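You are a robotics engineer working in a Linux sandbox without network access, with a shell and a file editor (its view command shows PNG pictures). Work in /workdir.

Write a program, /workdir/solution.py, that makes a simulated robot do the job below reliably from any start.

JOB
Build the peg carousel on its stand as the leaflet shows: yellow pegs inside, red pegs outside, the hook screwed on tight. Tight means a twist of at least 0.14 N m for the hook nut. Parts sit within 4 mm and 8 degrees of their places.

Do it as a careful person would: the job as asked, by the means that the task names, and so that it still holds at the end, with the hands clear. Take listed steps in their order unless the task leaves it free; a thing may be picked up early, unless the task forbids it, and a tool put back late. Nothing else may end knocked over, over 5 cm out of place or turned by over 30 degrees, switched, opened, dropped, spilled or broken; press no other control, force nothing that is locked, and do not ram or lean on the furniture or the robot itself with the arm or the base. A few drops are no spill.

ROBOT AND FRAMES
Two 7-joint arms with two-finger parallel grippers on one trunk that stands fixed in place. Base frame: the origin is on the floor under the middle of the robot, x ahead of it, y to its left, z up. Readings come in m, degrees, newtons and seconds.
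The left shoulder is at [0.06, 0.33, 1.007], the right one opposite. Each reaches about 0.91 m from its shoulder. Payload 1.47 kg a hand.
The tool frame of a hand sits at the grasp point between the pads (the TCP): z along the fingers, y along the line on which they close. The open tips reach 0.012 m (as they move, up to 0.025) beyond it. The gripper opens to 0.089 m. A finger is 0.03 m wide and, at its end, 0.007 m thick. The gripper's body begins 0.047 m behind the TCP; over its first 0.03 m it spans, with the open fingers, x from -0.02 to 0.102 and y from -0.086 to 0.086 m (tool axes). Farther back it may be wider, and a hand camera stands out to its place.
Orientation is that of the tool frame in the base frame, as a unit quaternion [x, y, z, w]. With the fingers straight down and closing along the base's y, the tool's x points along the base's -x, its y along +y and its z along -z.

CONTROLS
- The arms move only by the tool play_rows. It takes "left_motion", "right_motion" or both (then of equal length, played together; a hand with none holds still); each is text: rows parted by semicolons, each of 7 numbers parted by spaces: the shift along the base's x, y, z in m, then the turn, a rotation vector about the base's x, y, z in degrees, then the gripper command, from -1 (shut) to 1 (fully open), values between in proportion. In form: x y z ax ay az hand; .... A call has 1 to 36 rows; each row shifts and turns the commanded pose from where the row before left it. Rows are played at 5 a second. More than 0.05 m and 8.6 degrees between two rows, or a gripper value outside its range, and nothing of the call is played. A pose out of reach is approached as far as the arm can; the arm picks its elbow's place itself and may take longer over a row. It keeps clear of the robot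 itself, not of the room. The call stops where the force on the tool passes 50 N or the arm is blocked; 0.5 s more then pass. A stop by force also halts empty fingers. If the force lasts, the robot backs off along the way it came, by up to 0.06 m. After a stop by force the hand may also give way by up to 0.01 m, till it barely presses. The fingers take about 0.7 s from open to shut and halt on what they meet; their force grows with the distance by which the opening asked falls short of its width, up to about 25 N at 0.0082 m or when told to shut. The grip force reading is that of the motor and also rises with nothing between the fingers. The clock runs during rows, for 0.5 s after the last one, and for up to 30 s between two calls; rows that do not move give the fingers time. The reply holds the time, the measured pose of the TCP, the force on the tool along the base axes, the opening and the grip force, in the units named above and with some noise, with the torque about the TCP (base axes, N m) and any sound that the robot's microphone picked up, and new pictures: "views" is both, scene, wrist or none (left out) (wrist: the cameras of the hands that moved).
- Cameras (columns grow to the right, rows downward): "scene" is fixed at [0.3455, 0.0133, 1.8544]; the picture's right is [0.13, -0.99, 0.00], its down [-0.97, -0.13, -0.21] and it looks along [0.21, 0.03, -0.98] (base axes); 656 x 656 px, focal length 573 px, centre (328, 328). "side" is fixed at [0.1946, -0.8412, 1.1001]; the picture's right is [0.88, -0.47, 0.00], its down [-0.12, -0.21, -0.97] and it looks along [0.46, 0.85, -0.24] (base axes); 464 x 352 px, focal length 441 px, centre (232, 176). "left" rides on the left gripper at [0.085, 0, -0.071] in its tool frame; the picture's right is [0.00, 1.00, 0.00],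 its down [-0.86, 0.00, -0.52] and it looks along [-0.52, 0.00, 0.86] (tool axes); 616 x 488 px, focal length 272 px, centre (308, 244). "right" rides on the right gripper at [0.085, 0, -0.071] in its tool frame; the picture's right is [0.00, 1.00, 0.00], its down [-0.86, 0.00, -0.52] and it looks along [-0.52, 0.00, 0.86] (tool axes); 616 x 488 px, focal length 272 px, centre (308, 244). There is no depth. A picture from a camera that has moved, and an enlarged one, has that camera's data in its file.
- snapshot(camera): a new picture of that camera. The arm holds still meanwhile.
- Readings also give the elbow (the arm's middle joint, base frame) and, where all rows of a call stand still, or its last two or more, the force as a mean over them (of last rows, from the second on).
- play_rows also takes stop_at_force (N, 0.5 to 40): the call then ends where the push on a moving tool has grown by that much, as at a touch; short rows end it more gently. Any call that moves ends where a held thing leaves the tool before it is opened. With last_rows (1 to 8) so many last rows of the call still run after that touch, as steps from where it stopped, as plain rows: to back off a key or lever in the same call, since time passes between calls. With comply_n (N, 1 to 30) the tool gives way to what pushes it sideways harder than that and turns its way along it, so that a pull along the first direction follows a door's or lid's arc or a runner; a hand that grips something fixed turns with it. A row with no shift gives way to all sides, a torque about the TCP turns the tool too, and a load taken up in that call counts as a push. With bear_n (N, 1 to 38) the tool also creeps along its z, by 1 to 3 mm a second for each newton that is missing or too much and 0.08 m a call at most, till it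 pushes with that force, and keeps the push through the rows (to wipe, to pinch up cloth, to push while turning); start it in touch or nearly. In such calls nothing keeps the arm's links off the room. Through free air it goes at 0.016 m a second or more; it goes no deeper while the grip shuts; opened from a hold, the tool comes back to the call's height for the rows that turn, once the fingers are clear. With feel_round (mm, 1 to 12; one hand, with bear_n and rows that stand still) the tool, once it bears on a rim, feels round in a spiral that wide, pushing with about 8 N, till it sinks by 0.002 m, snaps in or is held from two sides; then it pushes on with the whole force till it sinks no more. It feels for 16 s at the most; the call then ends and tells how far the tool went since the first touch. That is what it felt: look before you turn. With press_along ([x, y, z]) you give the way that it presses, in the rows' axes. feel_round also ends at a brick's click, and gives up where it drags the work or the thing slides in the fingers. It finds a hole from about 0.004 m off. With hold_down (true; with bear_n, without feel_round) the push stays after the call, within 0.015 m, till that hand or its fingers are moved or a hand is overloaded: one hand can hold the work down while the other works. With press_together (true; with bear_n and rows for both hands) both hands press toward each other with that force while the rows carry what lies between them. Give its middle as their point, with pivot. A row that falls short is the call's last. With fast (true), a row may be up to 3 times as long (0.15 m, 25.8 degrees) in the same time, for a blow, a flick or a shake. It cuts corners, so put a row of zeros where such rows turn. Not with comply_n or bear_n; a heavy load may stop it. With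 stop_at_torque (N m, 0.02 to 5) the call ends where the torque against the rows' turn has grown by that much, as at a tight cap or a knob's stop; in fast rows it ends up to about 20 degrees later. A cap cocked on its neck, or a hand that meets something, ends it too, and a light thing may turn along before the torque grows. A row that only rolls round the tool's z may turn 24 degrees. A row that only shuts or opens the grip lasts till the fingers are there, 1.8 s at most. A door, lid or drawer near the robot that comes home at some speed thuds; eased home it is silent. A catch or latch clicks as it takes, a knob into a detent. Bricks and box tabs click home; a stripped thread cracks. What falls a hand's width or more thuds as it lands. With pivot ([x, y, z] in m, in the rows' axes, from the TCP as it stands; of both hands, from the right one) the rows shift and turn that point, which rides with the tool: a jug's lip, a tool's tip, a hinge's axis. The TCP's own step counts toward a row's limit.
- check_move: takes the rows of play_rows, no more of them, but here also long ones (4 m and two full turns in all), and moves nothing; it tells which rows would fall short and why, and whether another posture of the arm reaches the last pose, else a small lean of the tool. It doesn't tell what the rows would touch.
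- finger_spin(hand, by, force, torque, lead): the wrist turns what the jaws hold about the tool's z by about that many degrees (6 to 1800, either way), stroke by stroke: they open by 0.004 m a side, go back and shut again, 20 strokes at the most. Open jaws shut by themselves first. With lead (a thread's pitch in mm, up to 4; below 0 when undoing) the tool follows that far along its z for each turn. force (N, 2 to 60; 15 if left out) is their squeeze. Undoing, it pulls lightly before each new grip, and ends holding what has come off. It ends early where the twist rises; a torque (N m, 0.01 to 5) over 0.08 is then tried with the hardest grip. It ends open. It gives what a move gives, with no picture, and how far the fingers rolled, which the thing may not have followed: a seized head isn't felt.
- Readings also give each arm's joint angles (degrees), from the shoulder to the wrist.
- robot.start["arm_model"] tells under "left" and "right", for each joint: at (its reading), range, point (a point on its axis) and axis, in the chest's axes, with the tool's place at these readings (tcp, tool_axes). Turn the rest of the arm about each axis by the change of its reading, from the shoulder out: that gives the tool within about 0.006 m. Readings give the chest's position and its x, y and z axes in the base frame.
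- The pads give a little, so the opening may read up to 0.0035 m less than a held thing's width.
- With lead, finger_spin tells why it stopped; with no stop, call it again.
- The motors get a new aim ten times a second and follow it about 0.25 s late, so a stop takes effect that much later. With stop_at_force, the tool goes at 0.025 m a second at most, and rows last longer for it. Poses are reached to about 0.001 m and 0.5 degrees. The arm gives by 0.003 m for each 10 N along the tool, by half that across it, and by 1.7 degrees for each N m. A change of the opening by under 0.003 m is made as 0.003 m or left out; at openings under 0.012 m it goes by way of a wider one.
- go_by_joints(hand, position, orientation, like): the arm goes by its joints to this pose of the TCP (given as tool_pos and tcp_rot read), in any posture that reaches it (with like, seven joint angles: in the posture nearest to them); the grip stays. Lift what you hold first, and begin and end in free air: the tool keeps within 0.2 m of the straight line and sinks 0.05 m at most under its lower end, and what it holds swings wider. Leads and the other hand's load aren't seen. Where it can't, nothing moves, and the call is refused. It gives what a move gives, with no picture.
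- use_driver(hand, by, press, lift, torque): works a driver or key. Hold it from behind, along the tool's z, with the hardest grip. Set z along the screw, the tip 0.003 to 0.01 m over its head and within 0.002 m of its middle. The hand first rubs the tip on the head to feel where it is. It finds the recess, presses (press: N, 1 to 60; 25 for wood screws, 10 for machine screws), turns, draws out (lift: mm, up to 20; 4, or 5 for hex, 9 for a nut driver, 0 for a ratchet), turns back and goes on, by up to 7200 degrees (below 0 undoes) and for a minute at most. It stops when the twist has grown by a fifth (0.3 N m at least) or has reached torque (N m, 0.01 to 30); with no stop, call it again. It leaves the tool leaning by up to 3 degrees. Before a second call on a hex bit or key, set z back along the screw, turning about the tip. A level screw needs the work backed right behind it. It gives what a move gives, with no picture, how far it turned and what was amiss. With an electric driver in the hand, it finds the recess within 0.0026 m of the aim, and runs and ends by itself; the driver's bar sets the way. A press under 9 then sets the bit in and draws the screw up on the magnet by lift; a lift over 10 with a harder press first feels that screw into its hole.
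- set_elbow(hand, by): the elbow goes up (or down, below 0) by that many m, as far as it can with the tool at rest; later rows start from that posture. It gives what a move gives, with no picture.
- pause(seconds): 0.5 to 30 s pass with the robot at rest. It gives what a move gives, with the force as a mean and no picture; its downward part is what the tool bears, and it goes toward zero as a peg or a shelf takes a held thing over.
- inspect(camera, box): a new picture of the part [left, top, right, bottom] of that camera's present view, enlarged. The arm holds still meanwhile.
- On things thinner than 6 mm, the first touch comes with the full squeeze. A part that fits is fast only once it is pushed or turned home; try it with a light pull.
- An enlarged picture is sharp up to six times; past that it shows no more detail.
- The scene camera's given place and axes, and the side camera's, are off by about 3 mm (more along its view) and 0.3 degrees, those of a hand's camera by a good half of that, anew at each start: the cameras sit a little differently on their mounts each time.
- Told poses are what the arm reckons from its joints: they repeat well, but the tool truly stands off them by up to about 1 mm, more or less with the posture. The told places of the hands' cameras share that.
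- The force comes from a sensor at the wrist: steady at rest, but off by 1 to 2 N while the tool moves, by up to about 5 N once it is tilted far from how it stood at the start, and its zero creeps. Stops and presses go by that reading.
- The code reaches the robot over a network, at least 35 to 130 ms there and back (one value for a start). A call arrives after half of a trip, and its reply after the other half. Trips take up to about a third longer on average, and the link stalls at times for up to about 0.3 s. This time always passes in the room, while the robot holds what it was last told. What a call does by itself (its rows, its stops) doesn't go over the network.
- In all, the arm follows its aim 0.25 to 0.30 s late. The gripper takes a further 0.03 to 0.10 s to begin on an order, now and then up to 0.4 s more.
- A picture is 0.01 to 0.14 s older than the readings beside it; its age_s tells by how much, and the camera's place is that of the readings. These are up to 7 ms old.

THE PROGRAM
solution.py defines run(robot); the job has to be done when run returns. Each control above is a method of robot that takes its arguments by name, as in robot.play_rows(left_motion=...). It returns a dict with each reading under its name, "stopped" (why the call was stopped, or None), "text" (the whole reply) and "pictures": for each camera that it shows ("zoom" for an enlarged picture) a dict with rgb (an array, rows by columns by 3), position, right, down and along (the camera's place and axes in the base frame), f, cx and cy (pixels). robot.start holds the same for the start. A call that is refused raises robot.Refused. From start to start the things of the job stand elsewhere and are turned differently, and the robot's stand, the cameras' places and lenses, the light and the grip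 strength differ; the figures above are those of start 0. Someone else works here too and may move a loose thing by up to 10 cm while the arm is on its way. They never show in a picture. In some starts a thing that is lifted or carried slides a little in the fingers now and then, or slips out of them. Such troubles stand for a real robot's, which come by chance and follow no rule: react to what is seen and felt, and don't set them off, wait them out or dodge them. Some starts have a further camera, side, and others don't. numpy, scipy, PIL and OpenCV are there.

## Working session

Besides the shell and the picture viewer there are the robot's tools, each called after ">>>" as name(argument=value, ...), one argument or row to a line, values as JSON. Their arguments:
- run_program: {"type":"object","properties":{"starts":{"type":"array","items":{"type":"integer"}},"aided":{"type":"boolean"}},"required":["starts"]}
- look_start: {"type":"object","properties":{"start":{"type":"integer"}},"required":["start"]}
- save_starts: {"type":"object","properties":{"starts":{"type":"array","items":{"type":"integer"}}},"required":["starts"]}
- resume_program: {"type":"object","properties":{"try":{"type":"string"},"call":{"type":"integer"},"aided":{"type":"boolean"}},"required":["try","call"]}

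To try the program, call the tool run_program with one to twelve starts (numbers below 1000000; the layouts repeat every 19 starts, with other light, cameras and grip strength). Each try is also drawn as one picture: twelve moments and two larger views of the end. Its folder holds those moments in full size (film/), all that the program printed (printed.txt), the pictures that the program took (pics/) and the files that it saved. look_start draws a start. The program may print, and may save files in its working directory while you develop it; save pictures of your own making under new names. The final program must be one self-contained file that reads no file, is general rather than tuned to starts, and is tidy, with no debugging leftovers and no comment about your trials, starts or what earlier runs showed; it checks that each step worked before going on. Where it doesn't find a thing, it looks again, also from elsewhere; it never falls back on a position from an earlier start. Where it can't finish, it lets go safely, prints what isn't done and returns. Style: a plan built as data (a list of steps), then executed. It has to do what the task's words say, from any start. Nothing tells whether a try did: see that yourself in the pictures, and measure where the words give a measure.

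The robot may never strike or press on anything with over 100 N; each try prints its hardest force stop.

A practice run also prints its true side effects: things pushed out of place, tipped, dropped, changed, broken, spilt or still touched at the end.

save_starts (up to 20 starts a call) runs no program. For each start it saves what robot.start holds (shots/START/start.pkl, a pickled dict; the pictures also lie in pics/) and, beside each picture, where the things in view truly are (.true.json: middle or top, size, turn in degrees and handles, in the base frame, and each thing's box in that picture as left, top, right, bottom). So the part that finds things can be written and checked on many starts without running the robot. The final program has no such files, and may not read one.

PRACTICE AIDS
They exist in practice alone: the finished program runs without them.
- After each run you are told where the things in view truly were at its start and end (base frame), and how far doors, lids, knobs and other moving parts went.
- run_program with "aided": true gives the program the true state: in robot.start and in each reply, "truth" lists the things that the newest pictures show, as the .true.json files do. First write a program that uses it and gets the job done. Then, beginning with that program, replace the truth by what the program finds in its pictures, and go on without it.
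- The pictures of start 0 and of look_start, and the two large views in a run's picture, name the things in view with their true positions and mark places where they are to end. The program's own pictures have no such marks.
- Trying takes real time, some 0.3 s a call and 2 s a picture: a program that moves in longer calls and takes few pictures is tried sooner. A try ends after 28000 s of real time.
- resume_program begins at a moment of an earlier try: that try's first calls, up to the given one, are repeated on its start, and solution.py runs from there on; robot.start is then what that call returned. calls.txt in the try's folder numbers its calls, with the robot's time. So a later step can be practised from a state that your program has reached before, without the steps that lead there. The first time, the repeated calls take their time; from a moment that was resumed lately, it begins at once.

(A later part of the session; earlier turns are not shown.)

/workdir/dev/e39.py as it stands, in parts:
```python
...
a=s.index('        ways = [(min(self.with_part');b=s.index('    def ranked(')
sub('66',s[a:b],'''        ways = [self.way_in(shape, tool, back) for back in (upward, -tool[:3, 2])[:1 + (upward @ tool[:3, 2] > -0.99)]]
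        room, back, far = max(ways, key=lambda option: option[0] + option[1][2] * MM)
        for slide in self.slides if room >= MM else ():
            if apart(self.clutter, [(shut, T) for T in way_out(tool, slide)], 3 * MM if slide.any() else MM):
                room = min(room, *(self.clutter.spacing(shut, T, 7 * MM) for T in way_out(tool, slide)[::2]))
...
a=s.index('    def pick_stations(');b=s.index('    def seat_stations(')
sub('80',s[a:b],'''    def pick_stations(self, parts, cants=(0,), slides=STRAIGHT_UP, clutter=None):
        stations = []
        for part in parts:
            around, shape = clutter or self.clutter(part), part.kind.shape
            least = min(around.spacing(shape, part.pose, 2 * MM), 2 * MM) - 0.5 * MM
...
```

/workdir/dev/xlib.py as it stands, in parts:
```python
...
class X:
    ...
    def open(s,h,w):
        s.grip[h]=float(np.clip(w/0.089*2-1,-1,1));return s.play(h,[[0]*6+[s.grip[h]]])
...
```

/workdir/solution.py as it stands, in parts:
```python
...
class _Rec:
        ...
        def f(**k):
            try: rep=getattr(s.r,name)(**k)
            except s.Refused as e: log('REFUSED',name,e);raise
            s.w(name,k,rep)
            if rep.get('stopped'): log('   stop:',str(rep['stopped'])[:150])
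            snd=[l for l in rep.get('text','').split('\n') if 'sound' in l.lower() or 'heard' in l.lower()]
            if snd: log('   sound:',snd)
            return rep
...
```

```bash
cd /workdir; sed -n 1,330p src/80_job.py
```

```text
# ---------------------------------------------------------------- handling the parts

PITCH, TWIST, RING_PLAY, STROKE_END = 1.5 * MM, 0.25, 62, 110
HOME, DIP, LEVEL = 2.5 * MM, 8 * MM, 3.5
TRIES = np.array([(0, 0), (0, 0), (0, 1.2), (0, -1.2), (1.4, 0), (-1.4, 0)]) * MM
ASIDES = np.array([(-40, 0), (0, 40), (0, -40), (0, 0), (-30, 30), (-30, -30)]) * MM
PUSHES = 4, 7, 11
KNACKS = ((0,), STRAIGHT_UP), ((0,), SLIDES), ((-7, 7, -14, 14), SLIDES)
CHANCE = np.random.default_rng(0)


class Job(Site):
    """Picks, passes and sets in the parts."""

    def whims(self, kind):
        """Chance costs for a station's grips that grow with the setbacks in a row, so that a new try differs."""
        return 0.5 * max(0, self.setbacks - 1) * (CHANCE.random() + CHANCE.random(len(kind.grips)))

    def pick_stations(self, parts, cants=(0,), slides=STRAIGHT_UP, clutter=None):
        stations = []
        for part in parts:
            around, shape = clutter or self.clutter(part), part.kind.shape
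            least = min(around.spacing(shape, part.pose, 2 * MM), 2 * MM) - 0.5 * MM
            free = [slide for slide in slides
                    if apart(around, [(shape, T) for T in way_out(part.pose, slide)], least if slide.any() else -1.5 * MM)]
            stations += [Station(hand, part, part.pose, around, self.whims(part.kind) + abs(cant) / 5, cant=cant, slides=free)
                         for hand in self.hands for cant in cants if free]
        return stations

    def seat_stations(self, seat):
        clutter = self.clutter()
        return [Station(hand, seat, raised(seat.pose @ twin, seat.kind.slack), clutter, self.whims(seat.kind))
                for hand in self.hands for twin in seat.kind.twins]

    def bare_spots(self, part):
        """Some places on the mat, clear of the carousel, where the part could lie; each with its cost."""
        future = [(seat.kind.shape, seat.pose) for seat in self.seats if not seat.part]
        taken = np.vstack([carry(T, shape.cloud)[:, :2] for shape, T in self.others(part) + future if shape is not MAT])
        spots = self.bench.grid(range(-120, 101, 20), range(-400, 401, 20))
        spots = spots[np.linalg.norm(spots[:, :2] - self.bench.hub[:2, 3], axis=1) > 0.175 + part.kind.shape.radius / 2]
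        taken = np.vstack([taken, *(point[:2] + circle(0.04, 8) for point in self.missed)])
        extent = np.linalg.norm((part.corners - part.middle)[:, :2], axis=1).max()
        free = np.minimum(cKDTree(taken).query(spots[:, :2])[0] - extent, 0.035)
        cost = 60 * (0.035 - free) + 2 * np.linalg.norm(spots - part.middle, axis=1) + 3 * ramp(spots[:, 0], 0.6, 0.9)
        cost += ramp(np.linalg.norm((spots - part.middle)[:, :2], axis=1), 0.05, 0.03)
        cost += ramp((MAT_HALF - abs(within(self.bench.mat, spots)[:, :2])).min(1) - extent, 0.05, 0)
        return [(spots[k], cost[k]) for k in np.argsort(cost)[:12:3]]

    def parking_stations(self, part, hands, attitude, grip=None):
        """Stations on bare stretches of the mat, for the part in this attitude or turned from it about the vertical."""
        clutter, attitude, stations = self.clutter(part), part.kind.shape.at_rest(attitude), []
        for (spot, cost), hand, yaw in itertools.product(self.bare_spots(part), hands, range(0, 360, 45)):
            R = turn(yaw) @ attitude
            at = pose(R, spot - R @ part.kind.shape.middle)
            lowest = carry(at, part.kind.shape.corners)[:, 2].min() - MM
            drop = max(0, lowest + 2 * MM - carry(at @ inverse(grip.pose), hand.shape.corners)[:, 2].min()) if grip else 0
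            at = raised(at, spot[2] - lowest + drop)
            if clutter.spacing(part.kind.shape, at, 4 * MM) >= 4 * MM:
                stations.append(Station(hand, part, at, clutter, cost + 100 * drop, grip and [grip]))
        return stations

    def plan(self, seats):
        """The best transfer of a loose part into one of these seats; hard seats get the first choice."""
        parts = [part for part in self.loose if part.kind is seats[0].kind]
        places = [self.seat_stations(seat) for seat in seats]
        return next(filter(None, (self.transfer(self.pick_stations(parts, *knack), places) for knack in KNACKS)), None)

    def transfer(self, picks, places):
        direct = [transfer for stations in places if picks and (transfer := direct_transfer(picks, stations))]
        best = max((t for t in direct if t.cost < 7), key=lambda t: t.cost, default=None)
        if best or not picks:
            return best
        spots = self.bench.grid([-90], (-110, 0, 110), (170, 220))
        passed = passed_transfer(picks, sum(places, []), self.airspace_ground(self.clutter()), spots)
        return min(direct + [passed] * bool(passed), key=lambda t: t.cost, default=None)

    def airspace_ground(self, clutter):
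        return Clutter(clutter.bodies, lambda points: self.bench.ground(points) + LOOSE_LAYER)

    def recognise(self, hand, part, prior, least=0):
        """Measures a part from nearby, if so much of it is in sight; it has to be about where it was."""
        views = hand.camera.look(part.corners, 0.006)
        found, leeway = fit(part.kind.shape, part.kind.colour, part.pose, views, self.others(part), prior=prior, doubt=0.1 * MM), 0.008
        if found.score < 0.7:
            wide = fit(part.kind.shape, part.kind.colour, part.pose, views, self.others(part), WIDE, prior / 16, doubt=0.1 * MM)
            if wide.sure and wide.score > max(0.7, found.score + 0.1) and not overlap(Part(part.kind, wide.pose), self.others(part)):
                found, leeway = wide, 0.015
        log("   refit", part.kind.name, "%.2f" % found.score, found.expected, tw(part.pose, found.pose)); shot("refit")
        if found.expected < least:
            return
        if found.score < 0.5 or np.linalg.norm(carry(found.pose, part.kind.shape.middle) - part.middle) > leeway:
            self.lose(part)
            raise Setback(f"the {part.kind.name} is not where it was")
        part.pose, part.score = found.pose, found.score
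        for roll in ROLLS if part.kind is ARMS else ():
            rolled = fit(ARM, ARMS.colour, found.pose @ roll, views, self.others(part), prior=prior, doubt=0.1 * MM)
            if rolled.merit > found.merit + 0.08 * found.expected:
                part.pose = rolled.pose
                raise Setback("the arm has another side up than it seemed")

    def close_in(self, hand, part, grip, tool, back):
        """Goes in on the part from the hover and shuts the fingers."""
        hover = hand.tool
        try:
            if not hand.move(shifted(tool, back * 0.055), shifted(tool, back * 0.035), step=0.012):
                hand.play([shifted(tool, back * d * MM) for d in (*range(30, 0, -5), 2, 0)], stop_at_force=7)
            if np.linalg.norm(hand.tool[:3, 3] - tool[:3, 3]) > 3 * MM:
                raise Setback(f"the fingers were stopped short of the {part.kind.name}")
            hand.seize(part, grip)
        except Setback:
            hand.move(shifted(tool, back * 0.055), hover, step=0.012)
            self.lose(part)
            raise

    def pick(self, hold):
        """Takes up a loose part, after a close look at it and at what the fingers will pass."""
        hand, part, lying = hold.hand, hold.station.target, stiffness((2 * MM, 2 * MM, 0.8 * MM), (1, 1, 3))
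        self.retire(hand.other)
        self.go(hand, shifted(hold.tool, hold.back * hold.far), hold.opening * MM)
        self.recognise(hand, part, lying)
        for other in self.loose * (self.setbacks < 3):
            passed = [(gripper_shape(hold.opening), shifted(hold.tool, hold.back * d)) for d in (0, 0.025)]
            if other is not part and not apart(Clutter([other.body], None), passed, 7 * MM):
                self.recognise(hand, other, lying, 80)
        hold = Station(hand, part, part.pose, self.clutter(part), 0, [hold.grip], hold.station.cant, hold.station.slides).hold(0)
        if not hold:
            raise Setback(f"the fingers have no room at the {part.kind.name}")
        if abs(hold.opening * MM - hand.asked) > 2.5 * MM:
            hand.play([], hold.opening * MM)
        self.close_in(hand, part, hold.grip, hold.tool, hold.back)
        self.loose.remove(part)
        if hold.slide.any():
            hand.move(shifted(hand.tool, UP * 2 * MM), shifted(hand.tool, hold.slide), step=0.005)
        hand.withdraw(UP)
        return hand

    def measure_load(self, hand, views):
        """Finds how the part now sits between the pads; returns how far its corners have moved.

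        Where only its gripped end is in sight, neither a turn nor a slide along the line of sight can be told.
        """
        part, before, pads = hand.load, hand.load.corners, hand.tool @ pose(None, UP * 0.018)
        slope = np.linalg.inv(twist_map(pads, part.pose[:3, 3]))
        far = sum((np.linalg.norm(visible_edges(*part.body, view, (), 1)[0] - pads[:3, 3], axis=1) > 0.025).sum() for view in views)
        best = None
        for shift, degrees, reaches in ((3 * MM, 5, (3, 2, 1, 0, 0, 0)), (10 * MM, 25, WIDE)):
            prior = slope.T @ stiffness((shift, 0.4 * MM, shift), (0.8, degrees, 0.8) if far > 25 else 0.05) @ slope
            found = fit(part.kind.shape, part.kind.colour, part.pose, views, self.others(), reaches, prior, doubt=0.1 * MM)
            best = found if not best or found.score > best.score + 0.1 else best
            if best.score > 0.7:
                break
        part.score = best.score
        _FITS.append((part.kind.shape, best, ())); log("   far", far, best.expected)
        if best.score < 0.35:
            raise Setback(f"the {part.kind.name} cannot be made out in the fingers")
        sight = unit(pads[:3, 3] - views[0].eye) * (far <= 25)
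        part.pose = shifted(best.pose, sight * (sight @ (part.pose - best.pose)[:3, 3]))
        hand.grip = inverse(hand.tool) @ part.pose
        return np.linalg.norm(part.corners - before, axis=1).max()

    def measure_from_aside(self, hand):
        """Has the other hand's camera look how the part sits in the fingers."""
        other, part, across = hand.other, hand.load, hand.tool[:3, 1]
        side = across * np.sign(across @ (other.rest[:3, 3] - part.middle))
        goal = other.vantage(part.middle, unit(side + 0.7 * UP), 0.24, self.airspace(other))
        if goal is None:
            raise Setback(f"the {part.kind.name} cannot be looked at from aside")
        try:
            self.go(other, goal, FULL_OPENING)
            return self.measure_load(hand, other.camera.look(part.corners, 0.02))
        finally:
            self.retire(other)

    def hand_over(self, giver, step):
        taker, part = step.taker, giver.load
        self.go(giver, step.pose @ inverse(giver.grip))
        if self.measure_load(giver, giver.camera.look(part.corners)) > 4 * MM:
            giver.move(step.pose @ inverse(giver.grip))
        tool = part.pose @ inverse(step.grip.pose)
        self.go(taker, tool @ pose(None, -UP * HOVER), (step.grip.width + PASS_PLAY) * MM)
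        try:
            self.recognise(taker, part, stiffness(1.2 * MM, 1))
        finally:
            giver.grip = inverse(giver.tool) @ part.pose
        self.close_in(taker, part, step.grip, part.pose @ inverse(step.grip.pose), -tool[:3, 2])
        giver.release(round(giver.reading("opening") / MM) + PASS_PLAY)
        giver.move(giver.tool @ pose(None, -UP * HOVER), step=0.012)
        self.retire(giver)
        return taker

    def let_go(self, hand, hold):
        hand.release(hold.opening)
        hand.withdraw(hold.back, hold.far)

    def sight_host(self, hand, host, views):
        """The host's pose as the hand's camera has it; where the load hides it, the hand steps aside to look."""
        above, clutter, fits = raised(hand.tool, 0.03), self.clutter(), [self.sight(host, views, [hand.load.body])]
        for look in (shifted(above, above[:3, :2] @ aside * (1, 1, 0)) for aside in ASIDES):
            path = sweep(above, look, step=0.008)
            if not fits[-1].sure and hand.reaches([above, *path]).all() and all(hand.room(clutter, T).min() > 6 * MM for T in path):
                hand.move(above)
                hand.move(look)
                fits.append(self.sight(host, hand.camera.look(host.outline, 0.005), [hand.load.body]))
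                hand.move(above)
        best = max(fits, key=lambda f: (f.sure, f.expected))
        if best.score > 0.5 and best.expected > 12:
            return best.pose
        if host.kind is ARMS or best.expected >= 35:
            raise Setback(f"the {host.kind.name} is not where it was")
        return host.pose

    def line_up(self, hand, seat, twin, height):
        """Holds the part so high over its seat, as the hand's camera has both; returns the seat's pose."""
        part, host = hand.load, seat.host.part
        for _ in range(3):
            views = hand.camera.look(np.vstack([part.corners, host.outline]), 0.005)
            try:
                moved = self.measure_load(hand, views)
            except Setback:
                moved = self.measure_from_aside(hand)
            goal = self.sight_host(hand, host, views) @ seat.offset @ twin
            if self.clutter().spacing(hand.shape, raised(goal, seat.kind.slack) @ inverse(hand.grip), MM) < -MM:
                raise Setback(f"the {part.kind.name} has turned too far in the fingers")
            hand.home_in(raised(goal, height) @ inverse(hand.grip))
            if moved < 5 * MM:
                return goal
        raise Setback(f"the {part.kind.name} does not stay put in the fingers")

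    def lower(self, hand, goal, down_to, step, force=3.5):
        """Lowers the held part toward a pose until it touches and stays in touch; returns the height that is left."""
        free = hand.reading("contact_force")
        for _ in range(3):
            height = (hand.load.pose - goal)[2, 3]
            steps = np.linspace(height, down_to, 2 + int(abs(height - down_to) / step))[1:]
            stopped = hand.play([raised(goal, z) @ inverse(hand.grip) for z in steps], stop_at_force=force)
            if not stopped or np.linalg.norm(hand.reading("contact_force") - free) > 1.2:
                break
        return (hand.load.pose - goal)[2, 3]

    def insert(self, hand, seat, goal):
        """Lowers an arm into its slot and tells whether it entered; if not, takes it up again."""
        start = hand.tool
        if 4 * MM < self.lower(hand, goal, -0.5 * MM, 2 * MM) < seat.kind.entry - 2.5 * MM:
            self.lower(hand, goal, -0.5 * MM, 2 * MM, force=7)
        with suppress(Setback):
            self.measure_load(hand, hand.camera.look(hand.load.corners))
        beside, proud, askew = seat.misfit(hand.load.pose, goal)
        log("   inserted: beside %.1f proud %.1f askew %.1f" % (beside * 1e3, proud * 1e3, askew))
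        if proud > 7 * MM or beside > 4 * MM:
            hand.move(raised(start, 0.005), step=0.012)
            return False
        hand.load.pose = raised(goal, proud)
        return True

    def hang(self, hand, seat, goal):
        """Lowers a peg into its hole as far as it goes freely and tells whether it entered; if not, takes it up again.

        The light carousel would tip under a peg that misses rather than stop it, so it is watched on the way.
        """
        start, mouth, before = hand.tool, goal[:3, 3], self.glance(hand)
        lever = np.linalg.norm(mouth - self.hub.part.pose[:3, 3]) - 0.02
        for upper, lower in itertools.pairwise((seat.kind.entry, seat.kind.entry - DIP, seat.kind.slack + 2 * MM)):
            left, after = self.lower(hand, goal, lower, 2 * MM), self.glance(hand)
            tipped = self.tipped(mouth, np.degrees((upper - left) / lever))
            if left > lower + 0.6 * DIP or self.moved_share(before, after, tipped) > 0.3:
                hand.move(start, step=0.012)
                return False
            before = after
        hand.load.pose = raised(goal, left)
        return True

    def arm_end(self, number):
        """What is uppermost at the outer end of an arm, and the point where it can be held down."""
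        arm, hole = self.arm_seats[number % 6], self.groups["the outer holes"][number % 6]
        return (hole.part, carry(hole.pose, hole.kind.crown)) if hole.part else (arm.part, carry(arm.pose, (0.093, 0, 0.012)))

    def press(self, push, *targets):
        """Presses a part at a point with the shut fingertips, with this push and clearly more than the drag of its fit.

        With a second target, the other hand holds that down meanwhile, so that the carousel cannot tip.
        Returns the hand that has pressed.
        """
        parts, points = zip(*targets)
        tools = pressing_poses(self.hands, points, self.clutter(*parts))
        if not tools:
            raise Setback(f"the fingers cannot get at the {parts[0].kind.name} to press it")
        presser = next(iter(tools))

        def poses(z):
            return {hand: raised(tool, z if hand is presser else max(z - PRESS_HOVER / 2, min(z / 2, 0))) for hand, tool in tools.items()}

        def travel(start, end, **options):
            path = [poses(z) for z in np.linspace(start, end, 2 + int(abs(end - start) / (3 * MM)))[1:]]
            motions = {f"{hand.name}_motion": ";".join(hand.rows([step[hand] for step in path])) for hand in tools}
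            return self.rig.call("play_rows", **motions, **options)["stopped"]

        hovers = sorted(poses(PRESS_HOVER).items(), key=lambda item: np.linalg.norm((item[0].tool - item[1])[:3, 3]))
        self.retire(hovers[0][0].other)
        for hand, hover in hovers:
            self.go(hand, hover, 0.0)
        zero, forces = presser.reading("contact_force")[2], []
        for start, end in itertools.pairwise((PRESS_HOVER, *np.arange(-1, -18, -2) * MM)):
            stopped = travel(start, end, stop_at_force=20)
            forces.append(presser.reading("contact_force")[2] - zero)
            if stopped or forces[-1] > max(push, forces[0] + 2):
                break
        log("   press", end * 1e3, [((h.tool - T)[2, 3] * 1e3).round(1).item() for h, T in tools.items()], np.round(forces, 1))
        travel(end, PRESS_HOVER)
        return presser

    def settle(self, hand, seat):
        """Presses a part in its seat, harder each time, until it is seen to be home; an arm may be so without."""
        proud = self.check(hand, seat)
        for push in PUSHES:
            if proud > HOME or seat.kind is not ARMS and push == PUSHES[0]:
                counter = [] if seat.kind is ARMS else [self.arm_end(self.arm_seats.index(seat.host) + 3)]
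                proud = self.check(self.press(push, (seat.part, carry(seat.pose, seat.kind.crown)), *counter), seat)
        if proud > HOME + MM:
            raise Setback(f"a {seat.kind.name} does not go home")
        seat.part.pose, seat.home = pose(turn(heading(seat.part.pose[:, 0])), seat.pose[:3, 3]), True

    def level(self):
        """Looks how the carousel sits on its stand and, while it is tipped, presses its high side down.

        The play of the arms in their slots can pass for a slight tilt, so two views have to agree.
        """
        if not all(seat.part for seat in self.arm_seats):
            return
```

```bash
cd /workdir; sed -n 330,600p src/80_job.py; cat src/90_run.py
```

```text
            return
        views = []
        for azimuth, hand in itertools.product((150, 110, 180), self.hands):
            hub = self.hub.part.pose
            views += hand.camera.look(self.spokes) if self.watch(hand, hub[:3, 3], azimuth, 45, 0.3) else []
            found = self.sight_carousel(views)
            if found is not None and lean(found[:3, 2]) < LEVEL:
                return self.follow(self.hub.part, found)
            if found is not None and len(views) > 1:
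                self.follow(self.hub.part, pose(found[:3, :3], hub[:3, 3]))
                highest = np.argmax([(found @ slot)[2, 3] for slot in SLOTS])
                self.press(PUSHES[0], self.arm_end(highest), self.arm_end(highest + 3))
                views = []
        raise Setback("the carousel does not sit level on its stand")

    def start_thread(self, hand, seat, goal):
        """Turns the hook onto the stud and tries it with a light pull; tells whether it holds."""
        hook, start = hand.load, hand.tool
        touch = raised(goal, self.lower(hand, goal, 5 * MM, 1.2 * MM))
        angles = np.arange(0, ROLL - hand.chain.roll(hand.reading("joint angles")), 7.5)
        path = [touch @ pose(turn(-angle)) @ inverse(hand.grip) for angle in angles]
        hand.play(path[:np.append(hand.reaches(path, 0), False).argmin()], bear_n=3, stop_at_torque=0.15)
        if self.comes_along(hand):
            return True
        hand.move(raised(hand.tool, (start - hand.tool)[2, 3]))
        self.go(hand, start)
        return False

    def comes_along(self, hand):
        """Whether the carousel rises with the hook when that is lifted a little; if so, it is set back."""
        low, before = hand.tool, self.glance(hand)
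        for _ in range(4):
            if (hand.tool - low)[2, 3] < 3 * MM:
                hand.play([raised(hand.tool, d * MM) for d in (1, 2, 3)])
        if self.moved_share(before, self.glance(hand), raised(self.hub.part.pose, (hand.tool - low)[2, 3])) < 0.3:
            return False
        self.lower(hand, low @ hand.grip, -MM, 1.2 * MM)
        return True

    def tighten(self):
        """Screws the hook down by its ring, half a turn at a time, until it takes the full twist."""
        seat = self.groups["the stud"][0]
        if seat.home:
            return
        hook, nominal = seat.part, next(grip for grip in HOOKS.grips if seating_cost(HOOKS, grip) == 0)
        above = pose(facing(0), hook.pose[:3, 3] + UP * inverse(nominal.pose)[2, 3])
        hand = min(self.hands, key=lambda hand: hand.chain.solve(above[None], 0)[1][0])
        base = hand.chain.roll(hand.chain.solve(above[None], 0)[0][0])

        def at(roll):
            return pose(facing(base - roll), hook.pose[:3, 3] + UP * inverse(nominal.pose)[2, 3])

        def ring_roll(least):
            return (base - heading(hook.pose[:, 0]) - least) % 180 + least

        self.retire(hand.other)
        self.go(hand, hand.drawn_in(raised(at(ring_roll(-ROLL)), 0.03)), RING_PLAY * MM)
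        self.check(hand, seat)
        hook.pose = pose(turn(heading(hook.pose[:, 0])), hook.pose[:3, 3])
        roll = ring_roll(-ROLL - 10)
        self.go(hand, hand.drawn_in(raised(at(roll), 0.03)), RING_PLAY * MM)
        hand.move(at(roll), step=0.012, stop_at_force=8)
        for _ in range(20):
            zero = hand.reading("torque")[2]
            hand.play([], 0.0)
            if not 5 * MM < hand.reading("opening") < 11 * MM:
                hand.release(RING_PLAY)
                hand.withdraw(UP)
                raise Setback("the fingers have missed the hook's ring")
            tight = self.stroke(hand, at, roll, zero)
            turned = (base - heading(hand.tool[:, 0]) - roll + 20) % 360 - 20
            log("   stroke", round(roll), round(turned), hand.reading("contact_force"), hand.reading("torque"))
            hook.pose = raised(hook.pose, -PITCH * turned / 360) @ pose(turn(-turned))
            hand.release(RING_PLAY)
            if tight:
                break
            roll += turned - 180
            hand.play([at(angle) for angle in np.linspace(roll + 180, roll, 10)] + [at(roll)])
        hand.withdraw(UP)
        if self.check(hand, seat) > 4 * MM or not tight:
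            raise Setback("the hook does not come down tight")
        seat.home = True

    def stroke(self, hand, at, roll, zero):
        """Turns the gripped hook from this roll of the wrist as far as it goes; tells whether it came tight."""
        first, last = roll, STROKE_END

        def threaded(angle):
            return raised(at(angle), -PITCH * (angle - first) / 360)

        while roll < last - 10:
            angles = np.linspace(roll, last, 2 + int((last - roll) / 7.6))[1:]
            if not hand.play([threaded(angle) for angle in angles], stop_at_torque=0.1):
                return False
            roll += (heading(at(roll)[:, 0]) - heading(hand.tool[:, 0]) + 20) % 360 - 20
            for _ in range(10):
                roll += 1
                hand.play([hand.tool @ pose(turn(1))])
                log("   twist", hand.reading("torque")[2] - zero)
                if hand.reading("torque")[2] - zero > TWIST:
                    return True
        return False

    def set_in(self, hand, hold):
        seat, part = hold.station.target, hand.load
        twin = inverse(seat.pose) @ raised(hold.station.pose, -seat.kind.slack)
        height = seat.kind.entry + 0.007
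        self.go(hand, raised(seat.pose @ twin, height + 0.002) @ inverse(hand.grip))
        for attempt, aside in enumerate(TRIES):
            if attempt == 1:
                with suppress(Setback):
                    self.measure_from_aside(hand)
            goal = shifted(self.line_up(hand, seat, twin, height), seat.pose[:3, :2] @ aside)
            hand.home_in(raised(goal, seat.kind.entry + 3 * MM) @ inverse(hand.grip))
            if {ARMS: self.insert, HOOKS: self.start_thread}.get(seat.kind, self.hang)(hand, seat, goal):
                break
        else:
            raise Setback(f"the {part.kind.name} does not go into its place")
        seat.part = part
        self.let_go(hand, hold)
        if seat.kind is not HOOKS:
            self.settle(hand, seat)

    def sight_seated(self, hand, seat):
        """Measures a part in its seat, as the hand's camera has both; tells whether it is seen to be there."""
        part, host = seat.part, seat.host.part
        views = hand.camera.look(np.vstack([part.corners, host.outline]), 0.008)
        seen = self.sight(host, views, [])
        place, play = (seen.pose @ seat.offset, 0.5 * MM) if seen.sure else (seat.pose, 1.5 * MM)
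        fits = [fit(part.kind.shape, part.kind.colour, pose(part.pose[:3, :3], place[:3, 3] + UP * height * MM), views, self.others(part),
                    WIDE[3 + seen.sure:], stiffness((play, play, 4 * MM), 2), doubt=0.1 * MM) for height in (0, 5, 10, 15)]
        best = max(fits, key=lambda f: f.score)
        beside, proud, askew = seat.misfit(best.pose, place)
        log("   check", part.kind.name, [round(f.score, 2) for f in fits], best.expected, "beside %.1f proud %.1f askew %.1f" % (beside * 1e3, proud * 1e3, askew))
        shot("check")
        if best.score < 0.4 or best.expected < 20 or beside > 5 * MM or askew > 12:
            return False
        part.pose = seat.pose @ inverse(place) @ best.pose
        return True

    def check(self, hand, seat):
        """Makes sure that a part is in its seat, if need be from other sides; returns how far it stands proud."""
        part, nearest = seat.part, self.rig.hands["left" if seat.pose[1, 3] > 0 else "right"]
        if hand and self.sight_seated(hand, seat):
            return seat.misfit(part.pose)[1]
        self.level()
        for looker, azimuth in ((nearest, 130), (nearest, 60), (nearest.other, 150)):
            if self.watch(looker, part.middle, azimuth, 55, 0.2) and self.sight_seated(looker, seat):
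                return seat.misfit(part.pose)[1]
        seat.part, seat.home = None, False
        self.lose(part)
        raise Setback(f"the {part.kind.name} is not in its place")

    def set_down(self, hand, hold):
        part = hand.load
        self.go(hand, raised(hold.station.pose, 0.04) @ inverse(hand.grip))
        with suppress(Setback):
            self.measure_load(hand, hand.camera.look(part.corners))
        hand.move(raised(hold.station.pose, 0.03) @ inverse(hand.grip))
        if self.lower(hand, hold.station.pose, -1.5 * MM, 3 * MM) > 6 * MM:
            self.missed.append(part.middle)
            hand.withdraw(UP)
            raise Setback(f"something lies where the {part.kind.name} was to be set down")
        self.let_go(hand, hold)
        self.loose.append(part)
        if not self.refit(part, hand.camera.look(part.corners), (4, 3, 2, 1, 0, 0, 0), prior=stiffness(2 * MM, 3)):
            self.lose(part)

    def put_away(self, hand):
        """Sets the held part down on the mat: upright if it nearly is, else with the fingers pointing down."""
        part = hand.load
        grip = Grip(hand.grip, round(hand.reading("opening") / MM))
        attitudes = [turn(heading(part.pose[:, 0]))] * bool(lean(part.pose[:3, 2]) < 40)
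        for attitude in attitudes + [facing(0, pitch) @ hand.grip[:3, :3] for pitch in (0, 25)]:
            for hold in best_holds(self.parking_stations(part, [hand], attitude, grip), 1):
                return self.set_down(hand, hold)
        spot = min(self.bare_spots(part), key=lambda option: option[1] - side_of(hand.name) * 5 * option[0][1])[0]
        self.go(hand, hand.drawn_in(pose(facing(0), spot + UP * 0.17)))
        hand.play([raised(hand.tool, -d) for d in np.arange(0.005, 0.17, 0.005)], stop_at_force=4)
        hand.release(grip.width + 14)
        self.lose(part)
        hand.withdraw(UP)

    def park(self, part):
        """Moves a loose part out of the way; tells whether there was a way to."""
        places = self.parking_stations(part, self.hands, part.pose[:3, :3])
        for knack in KNACKS:
            if transfer := direct_transfer(self.pick_stations([part], *knack), places):
                self.set_down(self.pick(transfer.pick), transfer.place)
                if part not in self.loose:
                    self.survey()
                return True
        return False

    def shadowed(self, part):
        """Whether the finished carousel would keep the hands from the part."""
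        if np.linalg.norm((part.middle - self.bench.hub[:3, 3])[:2]) > 0.25:
            return False
        finished = self.bench.clutter([(seat.kind.shape, seat.pose) for seat in self.seats])
        with_it, without = (best_holds(self.pick_stations([part], clutter=clutter), 1) for clutter in (finished, self.bench.clutter()))
        return bool(without) and (not with_it or with_it[0].cost > without[0].cost + 1.0)

    def make_room(self):
        waiting = [part for part in self.loose if self.shadowed(part)]
        for part in waiting * 2:
            if self.shadowed(part):
                self.park(part)

    def balancing(self, group):
        """The group's free seats whose filling leaves the carousel lopsided by one part at the most."""
        ways = {seat: units((seat.pose - self.bench.hub)[:2, 3]) for seat in self.groups[group]}
        weight = sum(way for seat, way in ways.items() if seat.part)
        tilts = {seat: np.linalg.norm(weight + way) for seat, way in ways.items() if not seat.part}
        return [seat for seat, tilt in tilts.items() if tilt < max(1.2, min(tilts.values()) + 0.1)]

    def free(self, kind):
        """Moves a part of the kind, or else a neighbour of one, to where there is more room."""
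        own = [part for part in self.loose if part.kind is kind]
        near = [part for part in self.loose if part not in own and own
                and cKDTree(part.outline).query(np.vstack([other.outline for other in own]))[0].min() < 0.05]
        if not any(map(self.park, sorted(own + near, key=lambda part: CHANCE.random() + 0.7 * (part in near)))):
            raise Setback(f"no {kind.name} is within reach")

    def fill(self, group):
        """Brings a part into each seat of the group, after a look at where the loose parts lie by now."""
        if not all(seat.part for seat in self.groups[group]):
            self.survey()
            self.make_room()
        for seat in self.groups[group]:
            if seat.part and not seat.home and seat.kind is not HOOKS:
                self.settle(None, seat)
        moved = 0
        while seats := [seat for seat in self.groups[group] if not seat.part]:
            transfer = self.plan(self.balancing(group)) or self.plan(seats)
            if transfer:
                hand = self.pick(transfer.pick)
                for step in transfer.passes:
                    hand = self.hand_over(hand, step)
                self.set_in(hand, transfer.place)
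                self.setbacks = 0
            elif (moved := moved + 1) > 4:
                raise Setback(f"no {seats[0].kind.name} can be brought to {group}")
            else:
                self.free(seats[0].kind)

    def look_over(self):
        """With the hands clear, makes sure from above that every part is in its place."""
        for hand in self.hands:
            self.retire(hand)
        views = self.rig.scene.look(self.spokes)
        for seat in self.seats:
            seat.part.pose = pose(seat.part.pose[:3, :3], seat.pose[:3, 3])
            if not self.refit(seat.part, views, (5, 4, 3, 2, 1, 0, 0, 0), prior=stiffness(MM, (0.3, 0.3, 2))):
                seat.home = self.check(None, seat) < 3.5 * MM
        for hand in self.hands:
            self.retire(hand)
        if not all(seat.home for seat in self.seats):
            raise Setback("a part has come loose")

    def empty_hands(self):
        """Sets down whatever is held and takes the hands away."""
        for hand in sorted(self.hands, key=lambda hand: hand.load is not None):
            if hand.load:
                self.put_away(hand)
            self.retire(hand)


# ---------------------------------------------------------------- the plan

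PLAN = [
    ("find the hub on its stand", Job.find_bench),
    ("set three arms into every other slot", Job.fill, "every other slot"),
    ("set three arms into the slots between", Job.fill, "the slots between"),
    ("start the hook on the stud", Job.fill, "the stud"),
    ("screw the hook tight", Job.tighten),
    ("see that the carousel sits level", Job.level),
    ("press the yellow pegs into the inner holes", Job.fill, "the inner holes"),
    ("press the red pegs into the outer holes", Job.fill, "the outer holes"),
    ("see that the carousel still sits level", Job.level),
    ("look the carousel over with the hands clear", Job.look_over),
]
SETBACKS_IN_A_ROW, SETBACKS_IN_ALL = 8, 40


def run(robot):
    """Works through the plan. After a setback it goes through it again, and the steps skip what is done."""
    job, reached = Job(robot), 0
    for _ in range(SETBACKS_IN_ALL):
        try:
            job.empty_hands()
            job.level()
            for number, (_, step, *arguments) in enumerate(PLAN):
                step(job, *arguments)
                reached = max(reached, number + 1)
            print("The carousel is built.")
            return
        except (Setback, robot.Refused) as setback:
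            print(f"Setback: {setback}.")
            job.setbacks += 1
            if job.setbacks >= SETBACKS_IN_A_ROW:
                break
    with suppress(Setback, robot.Refused):
        job.empty_hands()
    print("Not done: " + "; ".join(name for name, *_ in PLAN[reached:]) + ".")
```

```bash
cd /workdir; cat > dev/final.py <<'EOF'
import glob,re,ast,sys,collections
text=''.join(open(f).read() for f in sorted(glob.glob('/workdir/src/*.py')))
lines=[l for l in text.split('\n') if not re.match(r'\s*(log\(|shot\(|_FITS)',l)]
text='\n'.join(lines)
tree=ast.parse(text)
out=sys.argv[1] if len(sys.argv)>1 else '/workdir/solution.py'
open(out,'w').write(text)
# unused checks
loads=collections.Counter(); attrs=collections.Counter()
for n in ast.walk(tree):
    if isinstance(n,ast.Name) and isinstance(n.ctx,ast.Load): loads[n.id]+=1
    if isinstance(n,ast.Attribute) and isinstance(n.ctx,ast.Load): attrs[n.attr]+=1
for n in tree.body:
    names=[]
    if isinstance(n,(ast.FunctionDef,ast.ClassDef)): names=[n.name]
    elif isinstance(n,ast.Assign): names=[x.id for t in n.targets for x in ast.walk(t) if isinstance(x,ast.Name)]
    elif isinstance(n,(ast.Import,ast.ImportFrom)): names=[(a.asname or a.name) for a in n.names]
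    for x in names:
        if not loads[x] and x!='run': print('unused global',x)
    if isinstance(n,ast.ClassDef):
        for m in n.body:
            if isinstance(m,ast.FunctionDef) and not m.name.startswith('__') and not attrs[m.name]: print('unused method',n.name,m.name)
            if isinstance(m,ast.AnnAssign) and not attrs[m.target.id]: print('unused field',n.name,m.target.id)
for n in ast.walk(tree):
    if isinstance(n,ast.Attribute) and isinstance(n.ctx,ast.Store) and not attrs[n.attr]: print('unused attr',n.attr,n.lineno)
    if isinstance(n,ast.FunctionDef):
        L={x.id for x in ast.walk(n) if isinstance(x,ast.Name) and isinstance(x.ctx,ast.Load)}
        S={x.id for x in ast.walk(n) if isinstance(x,ast.Name) and isinstance(x.ctx,ast.Store)}|{a.arg for a in ast.walk(n) if isinstance(a,ast.arg)}
        for x in S-L-{'_','self'}: print('unused local',n.name,x)
# undefined names
import builtins
G={x.id for n in tree.body if isinstance(n,(ast.Assign,ast.For)) for x in ast.walk(n) if isinstance(x,ast.Name) and isinstance(x.ctx,ast.Store)}|{n.name for n in tree.body if isinstance(n,(ast.FunctionDef,ast.ClassDef))}|{(a.asname or a.name).split('.')[0] for n in tree.body if isinstance(n,(ast.Import,ast.ImportFrom)) for a in n.names}|set(dir(builtins))
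for top in tree.body:
    for n in ([top] if isinstance(top,ast.FunctionDef) else [m for m in top.body if isinstance(m,ast.FunctionDef)] if isinstance(top,ast.ClassDef) else []):
        L={x.id for x in ast.walk(n) if isinstance(x,ast.Name) and isinstance(x.ctx,ast.Load)}
        S={x.id for x in ast.walk(n) if isinstance(x,ast.Name) and isinstance(x.ctx,ast.Store)}|{a.arg for a in ast.walk(n) if isinstance(a,ast.arg)}|{f.name for f in ast.walk(n) if isinstance(f,ast.FunctionDef)}|{h.name for h in ast.walk(n) if isinstance(h,ast.ExceptHandler)}
        for x in L-S-G: print('UNDEFINED',n.name,x)
print(len(lines),'lines; longest',max(map(len,lines)))
EOF
python dev/final.py /tmp/final.py; cat src/00_base.py src/12_bodies.py src/40_clutter.py src/60_bench.py
```

```text
unused method Chain forward
unused local insert askew
unused local start_thread hook
unused local start_thread seat
unused local sight_seated proud
2566 lines; longest 140
"""Builds the peg carousel: six arms into the hub, the hook nut onto its stud, then the pegs.

Every part is found by fitting its shape to the pictures, picked with a grip that also suits its
place (passed from hand to hand where it lies the wrong way round), measured again in the fingers,
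set in by touch and looked at afterwards. Lengths are in metres, the parts' drawings in millimetres.
"""
import itertools
from contextlib import suppress
from dataclasses import dataclass, field
from functools import cached_property, lru_cache

import cv2
import numpy as np
from scipy import ndimage
from scipy.spatial import ConvexHull, cKDTree
from scipy.spatial.transform import Rotation

MM = 0.001
UP = np.array([0.0, 0.0, 1.0])
HANDS = ("left", "right")
OTHER = {"left": "right", "right": "left"}


class Setback(Exception):
    """A step did not work; it can be tried again after a new look."""


# ---------------------------------------------------------------- poses (4 x 4 matrices)

def unit(v):
    return np.asarray(v, float) / np.linalg.norm(v)


def dot(a, b):
    return np.einsum("...i,...i", a, b)


def units(v):
    return v / np.maximum(np.linalg.norm(v, axis=-1, keepdims=True), 1e-9)


def pose(rotation=None, position=(0, 0, 0)):
    T = np.eye(4)
    T[:3, 3] = position
    if rotation is not None:
        T[:3, :3] = rotation
    return T


def inverse(T):
    return pose(T[:3, :3].T, -T[:3, :3].T @ T[:3, 3])


def carry(T, points):
    return np.asarray(points, float) @ T[:3, :3].T + T[:3, 3]


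def within(T, points):
    """The points as the frame T has them."""
    return (np.asarray(points, float) - T[:3, 3]) @ T[:3, :3]


def spin(vector):
    """The rotation matrix of a rotation vector in radians."""
    return cv2.Rodrigues(np.asarray(vector, float))[0]


def turn(yaw=0.0, pitch=0.0, roll=0.0):
    """Turns about z, then the new y, then the new x, in degrees."""
    a, b, c = np.radians([yaw, pitch, roll])
    return spin([0, 0, a]) @ spin([0, b, 0]) @ spin([c, 0, 0])


def turn_between(A, B):
    """The rotation vector, in base axes, that takes orientation A to B."""
    return Rotation.from_matrix(B[:3, :3] @ A[:3, :3].T).as_rotvec()


def degrees_between(A, B):
    return np.degrees(np.linalg.norm(turn_between(A, B)))


def shifted(T, by):
    return pose(T[:3, :3], T[:3, 3] + by)


def raised(T, by):
    return shifted(T, UP * by)


def nudged(T, twist):
    """T shifted and turned about its own origin, both in base axes."""
    return pose(spin(twist[3:]) @ T[:3, :3], T[:3, 3] + twist[:3])


def twist_between(A, B):
    return np.r_[B[:3, 3] - A[:3, 3], turn_between(A, B)]


def blend(A, B, share):
    return nudged(A, share * twist_between(A, B))


def cross_matrix(v):
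    return np.array([[0, -v[2], v[1]], [v[2], 0, -v[0]], [-v[1], v[0], 0]])


def twist_map(frame, point):
    """Takes a twist of a frame, in its own axes, to the twist in base axes of a point riding on it."""
    R = frame[:3, :3]
    return np.block([[R, -cross_matrix(point - frame[:3, 3]) @ R], [np.zeros((3, 3)), R]])


def stiffness(shift, degrees):
    """The inverse covariance of a pose that is known to within these amounts."""
    spread = np.r_[np.broadcast_to(shift, 3), np.radians(np.broadcast_to(degrees, 3))]
    return np.diag(spread ** -2.0)


def heading(v):
    return np.degrees(np.arctan2(v[1], v[0]))


def lean(v):
    """Degrees between a unit vector and straight up."""
    return np.degrees(np.arccos(np.clip(v[2], -1, 1)))


def finger_tip(opening):
    """How far the fingertips reach beyond the TCP at this opening, both in mm."""
    return np.sqrt(57.7 ** 2 - (opening / 2 - 8) ** 2) - 32.7


@lru_cache(None)
def gripper_shape(opening, whole=True):
    """The gripper in its tool frame at an opening in whole mm; if not whole, only what its camera sees."""
    out = min(50, 86 - opening / 2)
    linkage = [(x, y, z) for x in (-8, 8) for y, z in ((4, -45), (17, -45), (30, -60), (out, -72), (out, -105), (4, -105))]
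    finger = [box((-15, 15), (0, 7), (-38, 0)), box((-8, 8), (1, 13), (-45, -12)), box((-14, 14), (0, 17), (-51, -37)),
              np.array(linkage, float)]
    pieces = [(piece + (0, opening / 2, finger_tip(opening))) * (1, side, 1) for piece in finger for side in (1, -1)]
    pieces.append(np.vstack([box((-20, 29), (-50, 50), [-45]), box((-37, 37), (-50, 50), [-150])]))
    if whole:
        pieces += [box((-57, -30), (-18, 18), (-124, -79)), box((72, 112), (-22, 22), (-104, -60)),
                   np.vstack([box((75, 95), (-12, 12), [-85]), box([30], (-12, 12), (-135, -105))]),
                   lathe([(44, -150), (56, -290)], 8)]
    return Shape(pieces, 4.0)


def pads_shape():
    """The ends of the wide open fingers, as the hand's camera sees them."""
    shape = Shape([box((-14, 16), (44.45 * side, 51 * side), (-26, 10)) for side in (1, -1)], 1.0)
    shape.edges = tuple(column[shape.edges[0][:, 2] > -0.01] for column in shape.edges)
    return shape


def racks_shape(rails=(10.5, 291.5, 29.5, 128.0, 6.1, 25.5), blocks=(-28.0, -268.0, 58.2, 95.3, 13.0, 19.5)):
    """The two rails for the arms and the three blocks for the pegs, from the middle of the mat's top."""
    return Shape([box((x + k * apart - half, x + k * apart + half), (y - long, y + long), (0, high))
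                  for (x, y, apart, long, half, high), ks in ((rails, (-1, 1)), (blocks, (-1, 0, 1))) for k in ks], 2.5)


def hub_face(points):
    """Which points, in the hub's frame, are on its top face and not in a slot."""
    angle = (np.arctan2(points[:, 1], points[:, 0]) + np.pi / 6) % (np.pi / 3) - np.pi / 6
    out, beside = np.hypot(points[:, 0], points[:, 1]) / MM * (np.cos(angle), abs(np.sin(angle)))
    return (np.hypot(out, beside) < 34) & ((abs(out - 22) > 6.4) | (beside > 4.9))


ARM, PEG, HOOK, HUB, RACKS, PADS = arm_shape(), peg_shape(), hook_shape(), hub_shape(), racks_shape(), pads_shape()
HUB_FACE = hub_face, (0.045, 0.045)
BARE_MAT = lambda points: (MAT.distance(points - UP * MM) < 0) & (RACKS.distance(points + UP * MM) > 0), (0.19, 0.47)
SLOTS = [pose(turn(a), turn(a)[:, 0] * 0.022) for a in range(0, 360, 60)]
STAR = Shape([carry(slot, hull.points) / MM for slot in SLOTS for hull in ARM.hulls], 3.0)
MAT_HALF, MAT_THICK, HUB_HEIGHT = np.array([0.165, 0.440]), 0.009, 0.069
MAT = Shape([box((-165, 165), (-440, 440), (-9, 0))], 3.0)
MAT.cloud = MAT.edges[0]
LEAFLET = Shape([[(x, y, z) for x, z in ((175, -9), (323, 248), (327, -9)) for y in (-212, 212)]], 7.0)
TABLE = box((-207, 375), (-510, 510), [-9]) * MM


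# ---------------------------------------------------------------- keeping clear

class Clutter:
    """Bodies to keep clear of, as (shape, pose), and the ground as a function of points."""

    def __init__(self, bodies, ground):
        self.bodies, self.ground = list(bodies), ground
        points = np.vstack([carry(T, shape.cloud) for shape, T in bodies] or [np.zeros((0, 3))])
        self.points = points[np.argsort(points[:, 2])].astype(np.float32)
        self.heights = self.points[:, 2].copy()

    def plus(self, *bodies):
        return Clutter(self.bodies + list(bodies), self.ground)

    def headroom(self, shape, T):
        """How far the shape at pose T is above the ground."""
        corners = carry(T, shape.corners)
        return (corners[:, 2] - self.ground(corners)).min()

    def spacing(self, shape, T, most):
        """The least distance between the shape at pose T and the bodies, told up to the given amount."""
        corners = carry(T, shape.corners)
        low, high = corners.min(0) - max(most, 0), corners.max(0) + max(most, 0)
        near = self.points[slice(*np.searchsorted(self.heights, np.float32([low[2], high[2]])))]
        near = near[(near[:, 0] > low[0]) & (near[:, 0] < high[0]) & (near[:, 1] > low[1]) & (near[:, 1] < high[1])]
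        return min(most, shape.distance(within(T, near)).min()) if len(near) else most

    def hidden(self, eye, points):
        """Which points the bodies hide from the eye."""
        return np.min([shape.first_hit(within(T, eye), within(T, points)) for shape, T in self.bodies], axis=0) < 1

    def gap(self, shape, T, most=0.02):
        return self.spacing(shape, T, min(most, self.headroom(shape, T)))


def sweep(A, B, turns=0, step=0.02, degrees=4.0):
    """Tool poses on the straight way from A to B, rolling by so many extra turns about the tool's z."""
    across = np.cross(A[:3, 2], B[:3, 2])
    swing = units(across) * np.arctan2(np.linalg.norm(across), A[:3, 2] @ B[:3, 2])
    rest = (spin(swing) @ A[:3, :3]).T @ B[:3, :3]
    roll = heading(rest[:, 0]) + 360 * turns
    shift = B[:3, 3] - A[:3, 3]
    count = 1 + int(max(np.linalg.norm(shift) / step, np.hypot(roll, np.degrees(np.linalg.norm(swing))) / degrees))
    return [pose(spin(swing * s) @ A[:3, :3] @ turn(roll * s), A[:3, 3] + shift * s) for s in np.arange(1, count + 1) / count]


def eased(path):
    """Rows along a finely sampled path: two samples a row, but slower at both ends."""
    last = len(path) - 1
    count = int(np.ceil(last / 2)) + 2
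    speeds = np.minimum(1, np.minimum(np.arange(count) + 0.7, np.arange(count)[::-1] + 0.35) / 2)
    places = np.cumsum(speeds) / speeds.sum() * last
    while np.diff(places, prepend=0).max() > 2.1:
        speeds = np.insert(speeds, len(speeds) // 2, speeds.max())
        places = np.cumsum(speeds) / speeds.sum() * last
    index = np.minimum(places.astype(int), last - 1)
    return [blend(path[k], path[k + 1], at - k) for k, at in zip(index, places)]


# ---------------------------------------------------------------- the work place

SURE = 0.6


def way(azimuth, elevation):
    return turn(azimuth, -elevation)[:, 0]


def side_of(name):
    return 1 if name == "left" else -1


class Bench:
    """What stands fixed: the hub on its stand, and the mat with the racks on it and the leaflet behind it."""

    def __init__(self, hub, mat):
        self.hub, self.mat = hub, mat
        self.bodies = [(HUB, hub), (RACKS, mat), (MAT, mat), (LEAFLET, mat)]

    def grid(self, xs, ys, zs=(0,)):
        """Points given in mm from the middle of the mat's top."""
        return carry(self.mat, box(xs, ys, zs) * MM)

    def ground(self, points):
        on_mat = (abs(within(self.mat, points)[:, :2]) < MAT_HALF + MM).all(1)
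        return self.mat[2, 3] - MAT_THICK * ~on_mat

    def by_leaflet(self, points):
        """Which points are at the leaflet or behind it."""
        x, y, z = np.moveaxis(within(self.mat, points), -1, 0)
        return (x > 0.172 + 0.45 * z) & (abs(y) < 0.215)

    def over_table(self, points):
        x, y, _ = np.moveaxis(within(self.mat, points), -1, 0)
        return (x > TABLE[0, 0]) & (x < TABLE[-1, 0]) & (abs(y) < TABLE[-1, 1])

    def clutter(self, bodies=(), lift=0.0):
        """The bench with further bodies on it; with a lift, also the layer in which loose parts may stand."""
        return Clutter(self.bodies + list(bodies), lambda points: self.ground(points) + lift)


def pad_mark(view):
    """Where the open finger pads are, and where a hand camera's view has them."""
    tool, blockers, view.blockers = view.told @ inverse(HAND_CAMERA), view.blockers, ()
    seen = fit(PADS, "black", tool, [view], reaches=(5, 4, 3, 2, 2, 1, 0, 0), prior=stiffness(0.01, 0.05), doubt=1e-5)
    view.blockers = blockers
    return view, tool[:3, 3], seen.pose[:3, 3]


def measured_bench(rough, hub_views, mat_views, pad_views):
    """The bench as all the views have it, once the cameras' mounts are made to agree on it."""
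    level, hub, mat = stiffness(0.03, (0.03, 0.03, 10)), rough.hub, rough.mat

    def own_guess(view):
        return spot(HUB_FACE, "light", view, hub[:3, 3], (0.025, 0.025), heading(hub[:, 0]) + np.arange(-4, 5, 2), MM)[0]

    hub_fit = fit(HUB, "light", hub, hub_views, (), (3, 2, 1, 0, 0), level, doubt=8 * MM, guess=own_guess)
    hub_fit.sightings = [s for s in hub_fit.sightings if s.matched > SURE * s.expected]
    if len({s.view.mount for s in hub_fit.sightings}) < 3:
        raise Setback("the cameras do not agree on the hub")
    calibrate([hub_fit], map(pad_mark, pad_views))
    for reaches, doubt in (((14, 10, 7, 5, 3, 2, 1, 0, 0), 4 * MM), ((2, 1, 0, 0), None)):
        hub_fit = fit(HUB, "light", hub_fit.pose, [s.view for s in hub_fit.sightings], (), (2, 1, 0, 0), level, doubt=doubt)
        mat = pose(mat[:3, :3], (*mat[:2, 3], hub_fit.pose[2, 3] - HUB_HEIGHT))
        mat_fit = fit(MAT, "mat", mat, mat_views, (), reaches, level, stride=2, doubt=doubt)
        mat_fit.sightings = [s for s in mat_fit.sightings if s.matched > 0.4 * s.expected]
        calibrate([hub_fit, mat_fit], map(pad_mark, pad_views))
        hub, mat = hub_fit.pose, mat_fit.pose
    if min(hub_fit.score, mat_fit.score) < SURE:
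        raise Setback("the hub and the mat do not look as they should")
    return Bench(pose(turn(heading(hub[:, 0])), hub[:3, 3]), pose(turn(heading(mat[:, 0])), (*mat[:2, 3], hub[2, 3] - HUB_HEIGHT)))
```

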